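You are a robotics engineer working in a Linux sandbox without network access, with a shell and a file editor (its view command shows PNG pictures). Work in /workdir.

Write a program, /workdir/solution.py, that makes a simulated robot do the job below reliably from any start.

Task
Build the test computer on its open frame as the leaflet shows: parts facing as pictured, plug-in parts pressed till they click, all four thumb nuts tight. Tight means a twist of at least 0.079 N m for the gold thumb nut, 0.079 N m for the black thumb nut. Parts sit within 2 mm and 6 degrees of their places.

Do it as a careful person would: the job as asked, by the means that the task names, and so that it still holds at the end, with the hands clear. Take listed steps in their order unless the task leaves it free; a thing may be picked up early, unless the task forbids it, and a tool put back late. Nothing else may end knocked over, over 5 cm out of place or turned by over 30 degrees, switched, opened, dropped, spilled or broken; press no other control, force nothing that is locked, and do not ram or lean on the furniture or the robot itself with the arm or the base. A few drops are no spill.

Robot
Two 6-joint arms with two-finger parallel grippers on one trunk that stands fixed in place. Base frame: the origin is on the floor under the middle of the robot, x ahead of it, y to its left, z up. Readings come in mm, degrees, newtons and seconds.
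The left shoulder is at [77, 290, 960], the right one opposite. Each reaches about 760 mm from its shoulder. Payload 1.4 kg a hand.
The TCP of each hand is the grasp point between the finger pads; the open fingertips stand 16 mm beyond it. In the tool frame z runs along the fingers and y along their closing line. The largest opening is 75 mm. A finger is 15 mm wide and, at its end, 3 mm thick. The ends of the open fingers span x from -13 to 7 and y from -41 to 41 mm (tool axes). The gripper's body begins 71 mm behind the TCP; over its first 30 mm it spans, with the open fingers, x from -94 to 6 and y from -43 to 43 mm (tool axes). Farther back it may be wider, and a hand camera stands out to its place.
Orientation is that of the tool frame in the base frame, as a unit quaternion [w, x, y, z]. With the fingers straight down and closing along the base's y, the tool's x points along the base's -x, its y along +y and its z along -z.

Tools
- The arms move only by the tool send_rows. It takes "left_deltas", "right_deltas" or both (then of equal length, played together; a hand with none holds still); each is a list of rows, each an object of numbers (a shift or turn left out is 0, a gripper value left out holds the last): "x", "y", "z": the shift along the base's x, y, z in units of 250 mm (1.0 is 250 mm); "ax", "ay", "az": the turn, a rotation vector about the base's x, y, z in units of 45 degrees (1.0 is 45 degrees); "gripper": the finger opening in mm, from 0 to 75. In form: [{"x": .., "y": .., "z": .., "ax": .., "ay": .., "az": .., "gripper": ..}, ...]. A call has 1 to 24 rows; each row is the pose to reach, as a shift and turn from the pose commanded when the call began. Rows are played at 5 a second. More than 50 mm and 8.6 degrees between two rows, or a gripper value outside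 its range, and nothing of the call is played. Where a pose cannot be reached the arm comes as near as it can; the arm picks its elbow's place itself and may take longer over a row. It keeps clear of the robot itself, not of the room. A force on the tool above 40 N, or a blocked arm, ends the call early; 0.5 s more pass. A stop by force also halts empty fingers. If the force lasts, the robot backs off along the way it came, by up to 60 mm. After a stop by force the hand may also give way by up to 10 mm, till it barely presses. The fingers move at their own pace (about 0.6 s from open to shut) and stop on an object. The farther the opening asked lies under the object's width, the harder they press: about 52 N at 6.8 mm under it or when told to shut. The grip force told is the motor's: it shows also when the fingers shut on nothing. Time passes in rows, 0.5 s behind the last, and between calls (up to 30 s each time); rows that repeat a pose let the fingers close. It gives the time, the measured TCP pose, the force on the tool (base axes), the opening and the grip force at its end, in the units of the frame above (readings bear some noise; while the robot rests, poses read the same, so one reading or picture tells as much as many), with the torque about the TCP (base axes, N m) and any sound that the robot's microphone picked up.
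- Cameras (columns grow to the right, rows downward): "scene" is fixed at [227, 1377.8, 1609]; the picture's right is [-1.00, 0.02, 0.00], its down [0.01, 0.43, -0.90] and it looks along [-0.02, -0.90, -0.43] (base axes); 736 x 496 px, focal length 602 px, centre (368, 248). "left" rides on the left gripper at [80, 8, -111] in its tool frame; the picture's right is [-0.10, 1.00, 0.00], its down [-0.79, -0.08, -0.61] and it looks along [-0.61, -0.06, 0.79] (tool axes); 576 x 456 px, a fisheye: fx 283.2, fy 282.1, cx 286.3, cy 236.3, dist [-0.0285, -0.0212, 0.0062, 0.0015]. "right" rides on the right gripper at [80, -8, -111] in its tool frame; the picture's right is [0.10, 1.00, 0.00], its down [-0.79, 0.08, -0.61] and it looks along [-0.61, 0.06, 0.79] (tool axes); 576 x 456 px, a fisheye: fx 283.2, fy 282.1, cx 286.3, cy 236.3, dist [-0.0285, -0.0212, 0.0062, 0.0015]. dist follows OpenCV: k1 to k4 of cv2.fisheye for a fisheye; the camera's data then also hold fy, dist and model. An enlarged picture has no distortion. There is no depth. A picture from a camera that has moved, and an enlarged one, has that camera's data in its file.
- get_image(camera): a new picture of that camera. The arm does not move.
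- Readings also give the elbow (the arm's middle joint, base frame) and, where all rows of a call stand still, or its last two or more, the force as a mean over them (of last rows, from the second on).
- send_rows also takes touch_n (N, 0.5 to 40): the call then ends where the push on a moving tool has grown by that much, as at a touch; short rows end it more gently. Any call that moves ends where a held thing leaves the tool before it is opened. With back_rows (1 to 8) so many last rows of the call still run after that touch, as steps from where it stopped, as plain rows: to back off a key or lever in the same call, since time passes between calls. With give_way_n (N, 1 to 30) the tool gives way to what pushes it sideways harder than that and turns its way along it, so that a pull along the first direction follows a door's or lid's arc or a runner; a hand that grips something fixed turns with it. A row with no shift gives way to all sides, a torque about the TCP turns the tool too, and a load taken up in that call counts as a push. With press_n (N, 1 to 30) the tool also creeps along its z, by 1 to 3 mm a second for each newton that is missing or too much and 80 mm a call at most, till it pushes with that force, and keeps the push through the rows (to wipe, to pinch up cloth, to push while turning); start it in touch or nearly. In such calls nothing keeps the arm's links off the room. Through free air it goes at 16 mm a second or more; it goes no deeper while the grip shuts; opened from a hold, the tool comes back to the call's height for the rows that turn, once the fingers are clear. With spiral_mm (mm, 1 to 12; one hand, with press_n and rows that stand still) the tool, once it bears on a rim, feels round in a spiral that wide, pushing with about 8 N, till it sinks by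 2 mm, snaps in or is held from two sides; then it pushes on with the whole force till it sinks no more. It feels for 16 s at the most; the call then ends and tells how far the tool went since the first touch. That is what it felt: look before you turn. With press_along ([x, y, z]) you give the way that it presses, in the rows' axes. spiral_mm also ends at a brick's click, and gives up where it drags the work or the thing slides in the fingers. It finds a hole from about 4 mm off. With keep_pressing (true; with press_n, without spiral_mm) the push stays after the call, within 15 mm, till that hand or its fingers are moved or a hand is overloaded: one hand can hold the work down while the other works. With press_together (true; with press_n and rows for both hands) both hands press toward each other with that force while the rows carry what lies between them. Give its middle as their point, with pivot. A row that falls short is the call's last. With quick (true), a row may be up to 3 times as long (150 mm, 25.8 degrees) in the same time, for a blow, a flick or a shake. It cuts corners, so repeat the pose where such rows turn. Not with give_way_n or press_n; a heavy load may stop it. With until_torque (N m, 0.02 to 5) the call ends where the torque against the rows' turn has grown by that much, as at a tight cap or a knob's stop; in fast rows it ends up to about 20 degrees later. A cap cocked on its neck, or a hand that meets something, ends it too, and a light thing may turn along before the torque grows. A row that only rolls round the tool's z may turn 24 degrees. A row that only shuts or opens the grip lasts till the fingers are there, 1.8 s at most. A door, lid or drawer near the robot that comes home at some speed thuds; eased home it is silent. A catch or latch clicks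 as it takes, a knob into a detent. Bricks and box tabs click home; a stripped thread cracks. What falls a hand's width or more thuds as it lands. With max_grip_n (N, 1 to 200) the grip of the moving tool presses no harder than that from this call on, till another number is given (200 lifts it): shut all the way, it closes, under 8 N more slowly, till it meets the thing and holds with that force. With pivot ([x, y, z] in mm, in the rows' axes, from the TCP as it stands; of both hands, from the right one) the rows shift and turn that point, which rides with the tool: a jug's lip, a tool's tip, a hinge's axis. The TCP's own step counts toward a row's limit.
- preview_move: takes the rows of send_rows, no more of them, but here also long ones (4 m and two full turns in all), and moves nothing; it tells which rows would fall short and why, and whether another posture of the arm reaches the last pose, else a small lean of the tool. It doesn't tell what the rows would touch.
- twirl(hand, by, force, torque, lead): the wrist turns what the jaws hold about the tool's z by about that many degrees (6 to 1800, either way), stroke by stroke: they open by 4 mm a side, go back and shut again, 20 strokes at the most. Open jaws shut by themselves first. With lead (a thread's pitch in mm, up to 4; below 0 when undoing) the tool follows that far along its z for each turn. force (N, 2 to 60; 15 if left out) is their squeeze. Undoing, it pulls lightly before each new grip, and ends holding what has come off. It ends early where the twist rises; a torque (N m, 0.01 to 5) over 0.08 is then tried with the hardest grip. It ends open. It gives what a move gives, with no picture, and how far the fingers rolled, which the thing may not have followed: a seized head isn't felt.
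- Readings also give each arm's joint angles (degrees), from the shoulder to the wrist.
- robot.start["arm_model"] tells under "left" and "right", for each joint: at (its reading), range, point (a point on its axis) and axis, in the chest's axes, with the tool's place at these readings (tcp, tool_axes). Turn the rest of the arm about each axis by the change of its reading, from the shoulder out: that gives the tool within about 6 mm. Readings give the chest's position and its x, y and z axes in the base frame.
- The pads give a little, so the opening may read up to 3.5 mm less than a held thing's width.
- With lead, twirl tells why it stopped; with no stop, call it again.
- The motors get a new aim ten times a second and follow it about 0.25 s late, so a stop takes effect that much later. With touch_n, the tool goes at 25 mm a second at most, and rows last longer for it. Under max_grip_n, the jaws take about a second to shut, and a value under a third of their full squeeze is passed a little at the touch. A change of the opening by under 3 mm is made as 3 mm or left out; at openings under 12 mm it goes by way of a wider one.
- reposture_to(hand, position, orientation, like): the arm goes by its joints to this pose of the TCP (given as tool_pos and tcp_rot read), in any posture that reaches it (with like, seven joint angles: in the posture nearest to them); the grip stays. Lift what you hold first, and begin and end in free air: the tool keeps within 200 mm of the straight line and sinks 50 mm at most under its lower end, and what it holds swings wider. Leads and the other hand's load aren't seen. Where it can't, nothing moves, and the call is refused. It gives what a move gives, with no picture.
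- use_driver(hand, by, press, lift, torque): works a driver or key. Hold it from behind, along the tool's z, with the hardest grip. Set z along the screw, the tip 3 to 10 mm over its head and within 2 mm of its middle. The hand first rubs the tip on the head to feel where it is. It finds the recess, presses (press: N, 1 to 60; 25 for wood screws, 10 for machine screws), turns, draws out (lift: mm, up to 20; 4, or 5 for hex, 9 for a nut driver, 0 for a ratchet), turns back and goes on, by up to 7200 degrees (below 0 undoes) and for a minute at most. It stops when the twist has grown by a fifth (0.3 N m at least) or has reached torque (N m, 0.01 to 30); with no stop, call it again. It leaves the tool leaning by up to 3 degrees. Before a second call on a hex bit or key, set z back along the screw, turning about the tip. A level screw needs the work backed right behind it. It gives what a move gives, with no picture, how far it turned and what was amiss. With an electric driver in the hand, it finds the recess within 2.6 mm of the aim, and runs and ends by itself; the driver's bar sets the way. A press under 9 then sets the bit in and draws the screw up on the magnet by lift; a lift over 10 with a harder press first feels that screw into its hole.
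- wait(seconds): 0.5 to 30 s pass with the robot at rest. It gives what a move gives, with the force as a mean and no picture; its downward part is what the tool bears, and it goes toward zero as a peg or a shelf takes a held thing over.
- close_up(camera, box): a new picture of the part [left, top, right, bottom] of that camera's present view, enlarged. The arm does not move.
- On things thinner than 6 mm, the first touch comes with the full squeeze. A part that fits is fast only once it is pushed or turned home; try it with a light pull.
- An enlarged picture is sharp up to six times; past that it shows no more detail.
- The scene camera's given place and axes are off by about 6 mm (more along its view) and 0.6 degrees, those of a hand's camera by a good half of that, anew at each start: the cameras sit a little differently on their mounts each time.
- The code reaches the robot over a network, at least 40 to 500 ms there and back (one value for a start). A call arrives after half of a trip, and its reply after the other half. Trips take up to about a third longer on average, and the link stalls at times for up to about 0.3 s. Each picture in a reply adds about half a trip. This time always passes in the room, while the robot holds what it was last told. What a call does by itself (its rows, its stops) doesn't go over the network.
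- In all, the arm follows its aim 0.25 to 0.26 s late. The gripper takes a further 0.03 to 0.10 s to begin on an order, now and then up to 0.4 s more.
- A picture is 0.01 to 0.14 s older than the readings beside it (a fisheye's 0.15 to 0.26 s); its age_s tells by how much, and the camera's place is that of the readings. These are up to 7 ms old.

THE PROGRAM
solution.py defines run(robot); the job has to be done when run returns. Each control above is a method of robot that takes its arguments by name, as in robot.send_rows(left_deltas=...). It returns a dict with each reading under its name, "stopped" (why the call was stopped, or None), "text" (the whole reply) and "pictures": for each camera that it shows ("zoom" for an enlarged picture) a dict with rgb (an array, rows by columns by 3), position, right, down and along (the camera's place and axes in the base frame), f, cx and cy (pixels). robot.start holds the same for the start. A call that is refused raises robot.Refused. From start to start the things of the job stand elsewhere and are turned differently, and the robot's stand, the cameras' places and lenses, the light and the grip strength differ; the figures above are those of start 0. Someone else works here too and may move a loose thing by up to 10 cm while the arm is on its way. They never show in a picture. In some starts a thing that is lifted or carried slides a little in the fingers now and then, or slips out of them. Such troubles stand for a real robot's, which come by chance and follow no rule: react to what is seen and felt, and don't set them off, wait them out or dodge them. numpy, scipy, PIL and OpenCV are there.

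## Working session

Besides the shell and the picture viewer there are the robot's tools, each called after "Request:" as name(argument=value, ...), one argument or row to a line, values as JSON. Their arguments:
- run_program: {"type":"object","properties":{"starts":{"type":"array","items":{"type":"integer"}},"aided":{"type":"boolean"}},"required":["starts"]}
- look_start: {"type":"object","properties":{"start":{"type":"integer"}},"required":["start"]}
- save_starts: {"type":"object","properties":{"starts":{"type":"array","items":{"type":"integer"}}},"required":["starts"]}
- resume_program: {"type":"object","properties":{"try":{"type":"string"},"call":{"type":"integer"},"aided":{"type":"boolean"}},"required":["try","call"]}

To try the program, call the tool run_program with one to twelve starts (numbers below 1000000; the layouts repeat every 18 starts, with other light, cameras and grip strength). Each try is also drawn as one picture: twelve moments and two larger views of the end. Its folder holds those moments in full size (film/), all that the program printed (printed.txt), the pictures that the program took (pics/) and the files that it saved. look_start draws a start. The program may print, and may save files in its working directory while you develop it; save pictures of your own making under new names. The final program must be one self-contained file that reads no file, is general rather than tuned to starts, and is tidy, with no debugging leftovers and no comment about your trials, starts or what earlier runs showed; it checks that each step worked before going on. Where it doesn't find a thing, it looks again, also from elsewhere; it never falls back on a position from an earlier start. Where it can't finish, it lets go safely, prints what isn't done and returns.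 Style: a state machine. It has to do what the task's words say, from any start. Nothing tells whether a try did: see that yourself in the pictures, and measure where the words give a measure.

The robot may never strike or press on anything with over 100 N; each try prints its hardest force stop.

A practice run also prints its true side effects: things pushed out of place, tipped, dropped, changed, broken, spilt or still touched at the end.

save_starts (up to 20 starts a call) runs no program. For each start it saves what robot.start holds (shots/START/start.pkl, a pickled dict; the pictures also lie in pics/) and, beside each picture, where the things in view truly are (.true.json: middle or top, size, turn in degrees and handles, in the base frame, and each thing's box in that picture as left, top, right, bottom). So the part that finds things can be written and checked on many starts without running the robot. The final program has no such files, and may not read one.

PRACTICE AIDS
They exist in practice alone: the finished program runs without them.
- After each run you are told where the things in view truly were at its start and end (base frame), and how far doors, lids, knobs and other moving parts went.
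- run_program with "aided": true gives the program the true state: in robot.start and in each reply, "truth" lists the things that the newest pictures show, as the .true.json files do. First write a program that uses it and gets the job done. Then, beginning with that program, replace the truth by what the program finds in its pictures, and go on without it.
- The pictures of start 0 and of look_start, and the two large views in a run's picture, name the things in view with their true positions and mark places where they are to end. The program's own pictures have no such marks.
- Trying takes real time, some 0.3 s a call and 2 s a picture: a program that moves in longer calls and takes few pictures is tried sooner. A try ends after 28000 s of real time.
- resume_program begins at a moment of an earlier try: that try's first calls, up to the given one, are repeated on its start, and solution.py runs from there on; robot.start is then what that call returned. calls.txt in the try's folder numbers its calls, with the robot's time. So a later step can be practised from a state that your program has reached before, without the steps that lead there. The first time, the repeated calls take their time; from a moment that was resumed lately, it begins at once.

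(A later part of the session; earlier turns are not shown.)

Request:
run_program(
  starts=[4,10],
)

```text
start 4: the program ran to its end; ended at 54 s after 30 calls; force stops 0; side effects: none; picture: runs/022_start4/film.png
truly, at the start (base frame, mm): open test frame middle [456.0, 22.0, 756.0], turned -89.0 degrees; bare mainboard middle [515.0, 295.0, 776.0], turned -90.0 degrees; desktop processor middle [365.0, 355.0, 758.0], turned -90.0 degrees; contact frame middle [371.0, 266.0, 759.0], turned -92.0 degrees; black thumb nut middle [309.0, 239.0, 747.0], turned 68.0 degrees; purple memory module middle [349.0, -210.0, 760.0], turned -90.0 degrees; gold thumb nut middle [316.0, 162.0, 747.0], turned -166.0 degrees; black thumb nut middle [300.0, -47.0, 747.0], turned -15.0 degrees; purple memory module middle [390.0, -210.0, 760.0], turned -90.0 degrees; chipset heat sink middle [324.0, -89.0, 749.0], turned 57.0 degrees; start button module middle [623.0, 2.0, 748.0], turned 107.0 degrees; plug-in power module middle [370.0, -327.0, 763.0], turned -90.0 degrees; tower cooler middle [547.0, -393.0, 769.0], turned 98.0 degrees; cooler fan middle [335.0, -436.0, 752.0], turned 166.0 degrees; slim graphics card middle [515.0, -330.0, 783.0], turned -90.0 degrees; test drive middle [495.0, -273.0, 794.0], turned -90.0 degrees
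truly, at the end (base frame, mm): open test frame middle [456.0, 22.0, 756.0], turned -89.0 degrees; bare mainboard middle [515.0, 295.0, 776.0], turned -90.0 degrees; desktop processor middle [365.0, 355.0, 758.0], turned -90.0 degrees; contact frame middle [371.0, 266.0, 759.0], turned -92.0 degrees; gold thumb nut middle [621.0, 83.0, 747.0], turned 76.0 degrees; purple memory module middle [349.0, -210.0, 760.0], turned -90.0 degrees; purple memory module middle [390.0, -210.0, 760.0], turned -90.0 degrees; start button module middle [623.0, 2.0, 748.0], turned 107.0 degrees; plug-in power module middle [370.0, -327.0, 763.0], turned -90.0 degrees; tower cooler middle [547.0, -393.0, 769.0], turned 98.0 degrees; cooler fan middle [335.0, -436.0, 752.0], turned 166.0 degrees; slim graphics card middle [515.0, -330.0, 783.0], turned -90.0 degrees; test drive middle [495.0, -273.0, 794.0], turned -90.0 degrees; yellow power plug middle [621.0, -492.0, 745.0], turned -90.0 degrees; yellow power lead middle [528.0, -520.0, 743.0]; yellow power plug middle [621.0, -548.0, 745.0], turned -90.0 degrees
7]
review memory 0.6
review drive 0.67
review cooler 0.17
review gold nut 0.42
review button 0.44
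013 meas bench         ok  q0.77 s0.78 c0.75 n81 su3.2 tw[-0.6  3.6 -2.6  0.5 -0.2 -0.1] @[494.5 311.8 743.3]
review mainboard 0.79
review gold nut 0.32
review button 0.37
014 meas fingers       ok  q0.69 s0.80 c0.60 n386 su2.0 tw[-3.7  0.   4.6  0.1 -0.3  0.1] @[ 377.3 -412.3 1004. ]
015 meas bench         ok  q0.63 s0.59 c0.66 n422 su2.2 tw[  9.  -16.4   7.6  -1.7  -1.7  -2.7] @[540.  293.2 722.2]
review memory 0.55
review memory 0.55
review power module 0.52
review drive 0.53
review card 0.45
review fan 0.41
review frame 0.69
review heat sink 0.6
review button 0.32
016 iden cooler        ok  q0.58 s0.64 c0.53 n218 su3.2 tw[ 0.6  7.   3.6  1.5 -0.9 27. ] @[ 487.2 -388.6  808.8]
017 meas bench         ok  q0.66 s0.58 c0.75 n261 su3.7 tw[-1.3  4.2 -5.8  1.5 -0.6 -0.4] @[498.1 315.1 751.8]
review mainboard 0.63
review processor 0.59
review contact frame 0.6
review memory 0.69
review memory 0.68
review power module 0.56
review drive 0.58
review card 0.58
review cooler 0.6
review frame 0.79
review heat sink 0.73
review gold nut 0.37
review gold nut 0.36
review button 0.36
review black nut 0.37
018 meas bench         ok  q0.78 s0.81 c0.75 n162 su1.1 tw[ 1.9 -0.5  0.4  0.  -0.  -0.1] @[496.9 306.8 740.9]
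review mainboard 0.64
review gold nut 0.4
review button 0.43
019 meas bench         ok  q0.72 s0.74 c0.71 n215 su0.9 tw[ 0.6 -0.6 -1.1 -0.  -0.   0. ] @[494.3 306.3 738.6]
review drive 0.54
review card 0.49
review cooler 0.58
review button 0.35
  mainboard      ([0.2, 0.0, 34.9], 0, 0) False
  processor      ([-150.0, 60.0, 18.4], 0, 0) False
  contact frame  ([-150.0, -35.0, 19.5], 0, 0) False
  memory         ([-166.1, -505.0, 20.6], 0, 3) False
  memory         ([-125.2, -505.0, 20.6], 0, 3) False
  power module   ([-145.1, -621.9, 22.9], 0, 0) False
  drive          ([-20.0, -568.0, 54.0], 0, 0) False
  card           ([-0.3, -624.7, 42.7], 0, 0) False
  cooler         ([33.7, -689.0, 30.8], 5, 118) True
  fan            ([-185.1, -735.3, 12.2], -40, 90) True
  frame          ([-60.4, -272.6, 16.3], 1, 0) True
  heat sink      ([-193.8, -385.1, 8.9], 58, 0) True
  gold nut       ([-199.9, -132.3, 7.5], 0, 180) True
  gold nut       ([104.6, -211.8, 6.7], 72, 90) True
  button         ([105.5, -293.1, 7.9], 17, 90) True
  black nut      ([-206.1, -55.3, 7.4], -6, 179) True
  black nut      ([-218.0, -342.5, 7.4], 1, 179) True
63.20418691635132
== checkpoint 30

start 10: the program ran to its end; ended at 90 s after 60 calls; force stops 0; side effects: none; picture: runs/022_start10/film.png
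truly, at the start (base frame, mm): open test frame middle [507.0, 146.0, 756.0], turned -88.0 degrees; bare mainboard middle [515.0, 395.0, 776.0], turned -90.0 degrees; desktop processor middle [365.0, 455.0, 758.0], turned -90.0 degrees; contact frame middle [365.0, 360.0, 759.0], turned -90.0 degrees; gold thumb nut middle [434.0, 0.0, 747.0], turned -12.0 degrees; black thumb nut middle [321.0, 263.0, 747.0], turned -99.0 degrees; purple memory module middle [349.0, -110.0, 760.0], turned -90.0 degrees; gold thumb nut middle [364.0, 230.0, 747.0], turned -158.0 degrees; black thumb nut middle [362.0, 23.0, 747.0], turned 85.0 degrees; purple memory module middle [390.0, -110.0, 760.0], turned -90.0 degrees; chipset heat sink middle [312.0, 23.0, 749.0], turned -159.0 degrees; start button module middle [341.0, 128.0, 748.0], turned -52.0 degrees; plug-in power module middle [370.0, -227.0, 763.0], turned -90.0 degrees; tower cooler middle [577.0, -315.0, 767.0], turned 15.0 degrees; cooler fan middle [507.0, -39.0, 784.0], turned -54.0 degrees; slim graphics card middle [515.0, -230.0, 783.0], turned -90.0 degrees
truly, at the end (base frame, mm): open test frame middle [507.0, 146.0, 756.0], turned -88.0 degrees; bare mainboard middle [515.0, 395.0, 776.0], turned -90.0 degrees; desktop processor middle [365.0, 455.0, 758.0], turned -90.0 degrees; contact frame middle [365.0, 360.0, 759.0], turned -90.0 degrees; gold thumb nut middle [434.0, 0.0, 747.0], turned -12.0 degrees; black thumb nut middle [321.0, 263.0, 747.0], turned -99.0 degrees; gold thumb nut middle [364.0, 230.0, 747.0], turned -158.0 degrees; purple memory module middle [390.0, -110.0, 760.0], turned -90.0 degrees; plug-in power module middle [370.0, -227.0, 763.0], turned -90.0 degrees; tower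 cooler middle [577.0, -315.0, 767.0], turned 15.0 degrees; cooler fan middle [507.0, -39.0, 784.0], turned -54.0 degrees; slim graphics card middle [515.0, -230.0, 783.0], turned -90.0 degrees; test drive middle [495.0, -173.0, 794.0], turned -90.0 degrees; yellow power lead middle [528.0, -420.0, 743.0]; yellow power plug middle [621.0, -392.0, 745.0], turned -90.0 degrees; yellow power plug middle [621.0, -448.0, 745.0], turned -90.0 degrees
 s0.51 c0.49 n94 su3.6 tw[ 0.2 -2.3 -0.7  0.2 -0.3 30.9] @[300.1  83.6 746. ]
038 iden black nut     BAD q0.04 s0.06 c0.02 n42 su1.6 tw[ 1.6  1.1  0.2 -0.  -0.   6. ] @[ 367.4 -176.7  758.1]
039 meas bench         ok  q0.62 s0.66 c0.59 n222 su3.5 tw[ 4.3 -6.7  1.5 -0.  -0.3 -0.4] @[489.9 347.9 740.8]
review fan 0.57
review frame 0.64
040 iden mainboard     BAD q0.50 s0.54 c0.46 n110 su4.8 tw[ 36.3 -12.1   0.2   0.1   0.   -0.5] @[481.6 287.5 761.9]
041 iden mainboard     BAD q0.35 s0.39 c0.31 n122 su2.0 tw[ -3.8 -15.8  -0.3   0.    0.2   2.6] @[ 638.4 -131.3  757.5]
042 iden processor     BAD q0.26 s0.22 c0.30 n138 su3.3 tw[ 6.8 -6.4 -0.1  0.   0.  -4.4] @[389.4 493.6 739.9]
043 iden processor     BAD q0.33 s0.18 c0.60 n95 su0.4 tw[-0.2 -0.3  0.   0.   0.   3.9] @[561.9 382.9 740. ]
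044 iden processor     BAD q0.18 s0.09 c0.36 n251 su2.6 tw[ -8.8 -10.    0.3   0.   -0.1   5.6] @[761.9 490.  740.3]
045 iden processor     BAD q0.35 s0.39 c0.32 n69 su2.5 tw[-1.6 -6.8 -0.9 -0.4  0.3 -4.4] @[454.5 228.8 739.1]
046 iden black nut     BAD q0.43 s0.37 c0.51 n66 su1.8 tw[ -0.    1.5   0.9   0.    0.1 -11.4] @[ 494.2 -109.1  751.7]
047 meas bench         ok  q0.65 s0.64 c0.65 n163 su1.9 tw[-1.9  1.9 -2.5 -0.1  0.4  0.3] @[474.3 354.4 737.1]
review card 0.62
review cooler 0.67
048 iden button        BAD q0.53 s0.42 c0.65 n54 su3.0 tw[-1.5  3.2  0.  -0.1 -0.1 21.8] @[ 502.2 -113.9  752.1]
049 iden button        BAD q0.40 s0.37 c0.42 n114 su3.2 tw[  0.8  -3.8   0.9   0.1   0.1 -24.5] @[ 465.8 -226.1  766. ]
050 iden black nut     ok  q0.56 s0.49 c0.65 n55 su2.3 tw[-0.9 -2.7  1.1 -0.   0.  20.3] @[ 499.4 -111.   751.8]
  mainboard      None False
  processor      None False
  contact frame  ([-150.0, -35.0, 19.5], 0, 0) False
  memory         ([-166.1, -505.0, 20.6], 0, 3) False
  memory         ([-125.2, -505.0, 20.6], 0, 3) False
  power module   ([-145.1, -621.9, 22.9], 0, 0) False
  drive          ([-20.0, -568.0, 54.0], 0, 0) False
  card           ([-0.3, -624.7, 42.7], 0, 0) False
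  cooler         ([65.5, -707.9, 32.5], -74, 116) True
  fan            ([-9.4, -431.5, 38.6], 36, 5) True
  frame          ([-6.1, -266.0, 16.4], 3, 1) True
  heat sink      ([-205.9, -371.3, 9.0], 21, 1) True
  gold nut       ([-150.5, -165.1, 7.5], -7, 179) True
  gold nut       ([-82.1, -394.3, 7.6], 3, 1) True
  button         None False
  black nut      ([-192.8, -128.9, 7.5], -1, 180) True
  black nut      ([13.3, -468.2, 10.7], -54, 90) True
139.00942134857178
== checkpoint 60
```

```bash
cd /workdir && wc -l src/*.py dev/*.py
```

```text
   143 src/a_geom.py
    68 src/b_kin.py
   480 src/c_vision.py
   203 src/d_models.py
    83 src/d_parts.py
   160 src/e_world.py
   149 src/f_arm.py
   246 src/g_sight.py
   359 src/h_plan.py
   208 src/i_skills.py
    26 dev/base0.py
    75 dev/base1.py
    30 dev/cal1.py
    40 dev/cal2.py
    28 dev/fake.py
    83 dev/fitmodel.py
    41 dev/harness.py
    36 dev/kin.py
    28 dev/layouts.py
    47 dev/m_board.py
    29 dev/m_cpu.py
    25 dev/m_finger.py
    25 dev/m_frame.py
    19 dev/m_small.py
    60 dev/m_trayb.py
    49 dev/raw.py
    17 dev/t_bench.py
    34 dev/tools.py
    19 dev/trace.py
    56 dev/x1.py
    31 dev/x2.py
    28 dev/x3.py
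    15 dev/x4.py
     6 dev/y1.py
  2946 total
```

```bash
cd /workdir && cat src/a_geom.py src/b_kin.py
```

```text
import copy
import functools
import itertools
import math

import cv2
import numpy as np
from scipy.spatial import ConvexHull
from scipy.spatial.transform import Rotation

# ------------------------------------------------------------------ geometry
# Poses are 4x4 matrices, lengths are millimetres and angles are degrees.

UP = np.array([0.0, 0.0, 1.0])


def turn(vector):
    """Rotation matrix of a rotation vector."""
    return cv2.Rodrigues(np.radians(np.asarray(vector, float)))[0]


def turn_of(matrix):
    """Rotation vector of a rotation matrix or pose."""
    return Rotation.from_matrix(matrix[:3, :3]).as_rotvec(degrees=True)


def rx(angle):
    return turn((angle, 0, 0))


def ry(angle):
    return turn((0, angle, 0))


def rz(angle):
    return turn((0, 0, angle))


def pose(place=(0, 0, 0), axes=None):
    result = np.eye(4)
    result[:3, 3] = place
    if axes is not None:
        result[:3, :3] = axes
    return result


def inverse(frame):
    return pose(-frame[:3, :3].T @ frame[:3, 3], frame[:3, :3].T)


def apply(frame, points):
    return np.asarray(points, float) @ frame[:3, :3].T + frame[:3, 3]


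def shifted(frame, shift):
    """The pose moved along the outer axes."""
    return pose(frame[:3, 3] + shift, frame[:3, :3])


def raised(frame, height):
    return shifted(frame, UP * height)


def turned_about(frame, point, axes):
    """The pose turned about a point, both given in the outer axes."""
    return pose(point + axes @ (frame[:3, 3] - point), axes @ frame[:3, :3])


def placed(frames, points):
    """The same points under many poses."""
    return points @ np.swapaxes(frames[..., :3, :3], -1, -2) + frames[..., None, :3, 3]


def twisted(frame, middle, twists):
    """The pose after one or many twists: a shift and a turn about a middle, in the outer axes."""
    axes = Rotation.from_rotvec(twists[..., 3:], degrees=True).as_matrix()
    result = np.tile(np.eye(4), twists.shape[:-1] + (1, 1))
    result[..., :3, :3] = axes @ frame[:3, :3]
    result[..., :3, 3] = middle + twists[..., :3] + axes @ (frame[:3, 3] - middle)
    return result


def lever(frame, point):
    """Turns a twist in a frame's own axes about its origin into one in the outer axes about a point."""
    axes = frame[:3, :3]
    result = np.kron(np.eye(2), axes)
    result[:3, 3:] = np.radians(np.cross(axes.T, point - frame[:3, 3])).T
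    return result


def variances(spread, axes=None):
    """Covariance of a twist from its spread along the given axes."""
    basis = np.kron(np.eye(2), np.eye(3) if axes is None else axes)
    return basis @ np.diag(np.square(spread, dtype=float)) @ basis.T


def spaced(points, order, distance, count):
    """Indices of the first points in an order that keep a distance from each other."""
    chosen = []
    for index in order:
        if not chosen or np.linalg.norm(points[chosen] - points[index], axis=1).min() > distance:
            chosen.append(index)
            if len(chosen) == count:
                break
    return chosen


def blend(first, second, share):
    swing = turn_of(second[:3, :3] @ first[:3, :3].T)
    return pose(first[:3, 3] + share * (second[:3, 3] - first[:3, 3]), turn(share * swing) @ first[:3, :3])


def gap(first, second):
    """Distance and angle between two poses."""
    return norm(first[:3, 3] - second[:3, 3]), norm(turn_of(first[:3, :3] @ second[:3, :3].T))


def heading(frame):
    return math.degrees(math.atan2(frame[1, 0], frame[0, 0]))


def lean(frame):
    """Angle between a pose's z axis and the vertical."""
    return math.degrees(math.acos(np.clip(frame[2, 2], -1, 1)))


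def wrap(angle, period=360.0):
    return (angle + period / 2) % period - period / 2


def norm(vector):
    return float(np.linalg.norm(vector))


def unit(vectors):
    vectors = np.asarray(vectors, float)
    return vectors / (np.linalg.norm(vectors, axis=-1, keepdims=True) + 1e-12)


def hand_axes(yaw=0.0, pitch=0.0, roll=0.0):
    """Tool axes: fingers down, rolled sideways, pitched forward, then turned about the vertical."""
    return rz(yaw) @ ry(-pitch) @ rx(roll) @ np.diag([-1.0, 1.0, -1.0])


# ---------------------------------------------------------------- kinematics

JOINT_LOW = np.array([-100.0, -88.0, 2.0, -88.0, 12.0, -118.0])
JOINT_HIGH = np.array([100.0, 118.0, 165.0, 88.0, 168.0, 118.0])
UPPER_ARM = 264.0
FOREARM = np.array([245.0, 0.0, 60.0])
WRIST_LINK = 74.0
WRIST_TO_TCP = np.array([44.0, 0.0, 166.3])
FLANGE = np.array([[0.0, 0.0, 1.0], [0.0, 1.0, 0.0], [-1.0, 0.0, 0.0]])


class Chain:
    """Forward and inverse kinematics of one arm."""

    def __init__(self, side):
        self.mirror = 1.0 if side == "left" else -1.0
        self.base = np.array([60.0, 300.0 * self.mirror, 960.0])

    def links(self, q):
        """Points and axes of the six joints, and the tool's pose."""
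        m = self.mirror
        swing = rz(-m * q[0])
        shoulder = self.base + swing[:, 0] * 20.0
        elbow = shoulder + swing @ ry(q[1])[:, 2] * UPPER_ARM
        knuckle = elbow + swing @ ry(q[1] + q[2] - 90) @ FOREARM
        link = swing @ ry(q[1] + q[2] + q[3] - 90)
        wrist = knuckle + link[:, 0] * WRIST_LINK
        axes = link @ rz(m * (q[4] - 90)) @ rx(-m * q[5]) @ FLANGE
        points = np.array([self.base, shoulder, elbow, knuckle, wrist, wrist])
        side = swing[:, 1]
        hinges = np.array([-m * UP, side, side, side, m * link[:, 2], -m * axes[:, 2]])
        return points, hinges, pose(wrist + axes @ WRIST_TO_TCP, axes)

    def tool(self, q):
        return self.links(q)[2]

    def jacobian(self, q):
        """Shift (mm) and turn (degrees) of the tool for one degree at each joint."""
        points, hinges, tool = self.links(q)
        return np.vstack([np.radians(np.cross(hinges, tool[:3, 3] - points)).T, hinges.T])

    def joints(self, tools):
        """Joint angles for one or many tool poses, with the elbow up. Too far a pose gives an overstretched elbow."""
        m = self.mirror
        axes = tools[..., :3, :3]
        wrist = tools[..., :3, 3] - axes @ WRIST_TO_TCP - self.base
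        azimuth = np.arctan2(wrist[..., 1], wrist[..., 0])
        cos, sin = np.cos(azimuth)[..., None], np.sin(azimuth)[..., None]
        rows = axes @ FLANGE.T
        forward, side = cos * rows[..., 0, :] + sin * rows[..., 1, :], cos * rows[..., 1, :] - sin * rows[..., 0, :]
        pitch = np.arctan2(-rows[..., 2, 0], forward[..., 0])
        bend = np.arcsin(np.clip(side[..., 0], -1, 1))
        roll = np.arctan2(-side[..., 2], side[..., 1])
        ahead = np.hypot(wrist[..., 0], wrist[..., 1]) - 20.0 - WRIST_LINK * np.cos(pitch)
        above = wrist[..., 2] + WRIST_LINK * np.sin(pitch)
        reach, fore = np.hypot(ahead, above), math.hypot(FOREARM[0], FOREARM[2])
        inner = np.arccos(np.clip((UPPER_ARM ** 2 + reach ** 2 - fore ** 2) / (2 * UPPER_ARM * reach), -1, 1))
        crook = np.arccos(np.clip((reach ** 2 - UPPER_ARM ** 2 - fore ** 2) / (2 * UPPER_ARM * fore), -1, 1))
        second = np.arctan2(ahead, above) - inner
        third = crook + math.atan2(FOREARM[2], FOREARM[0]) - np.maximum(reach / (UPPER_ARM + fore) - 1, 0)
        fourth = wrap(pitch + np.pi / 2 - second - third, 2 * np.pi)
        return np.degrees(np.stack([-m * azimuth, second, third, fourth, np.pi / 2 + m * bend, -m * roll], -1))


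def leeway(q):
    """Degrees left before a joint ends or the elbow is stretched; negative where out of reach."""
    return np.minimum(np.minimum(q - JOINT_LOW, JOINT_HIGH - q).min(-1), (q[..., 2] - 19.0) / 2)
```

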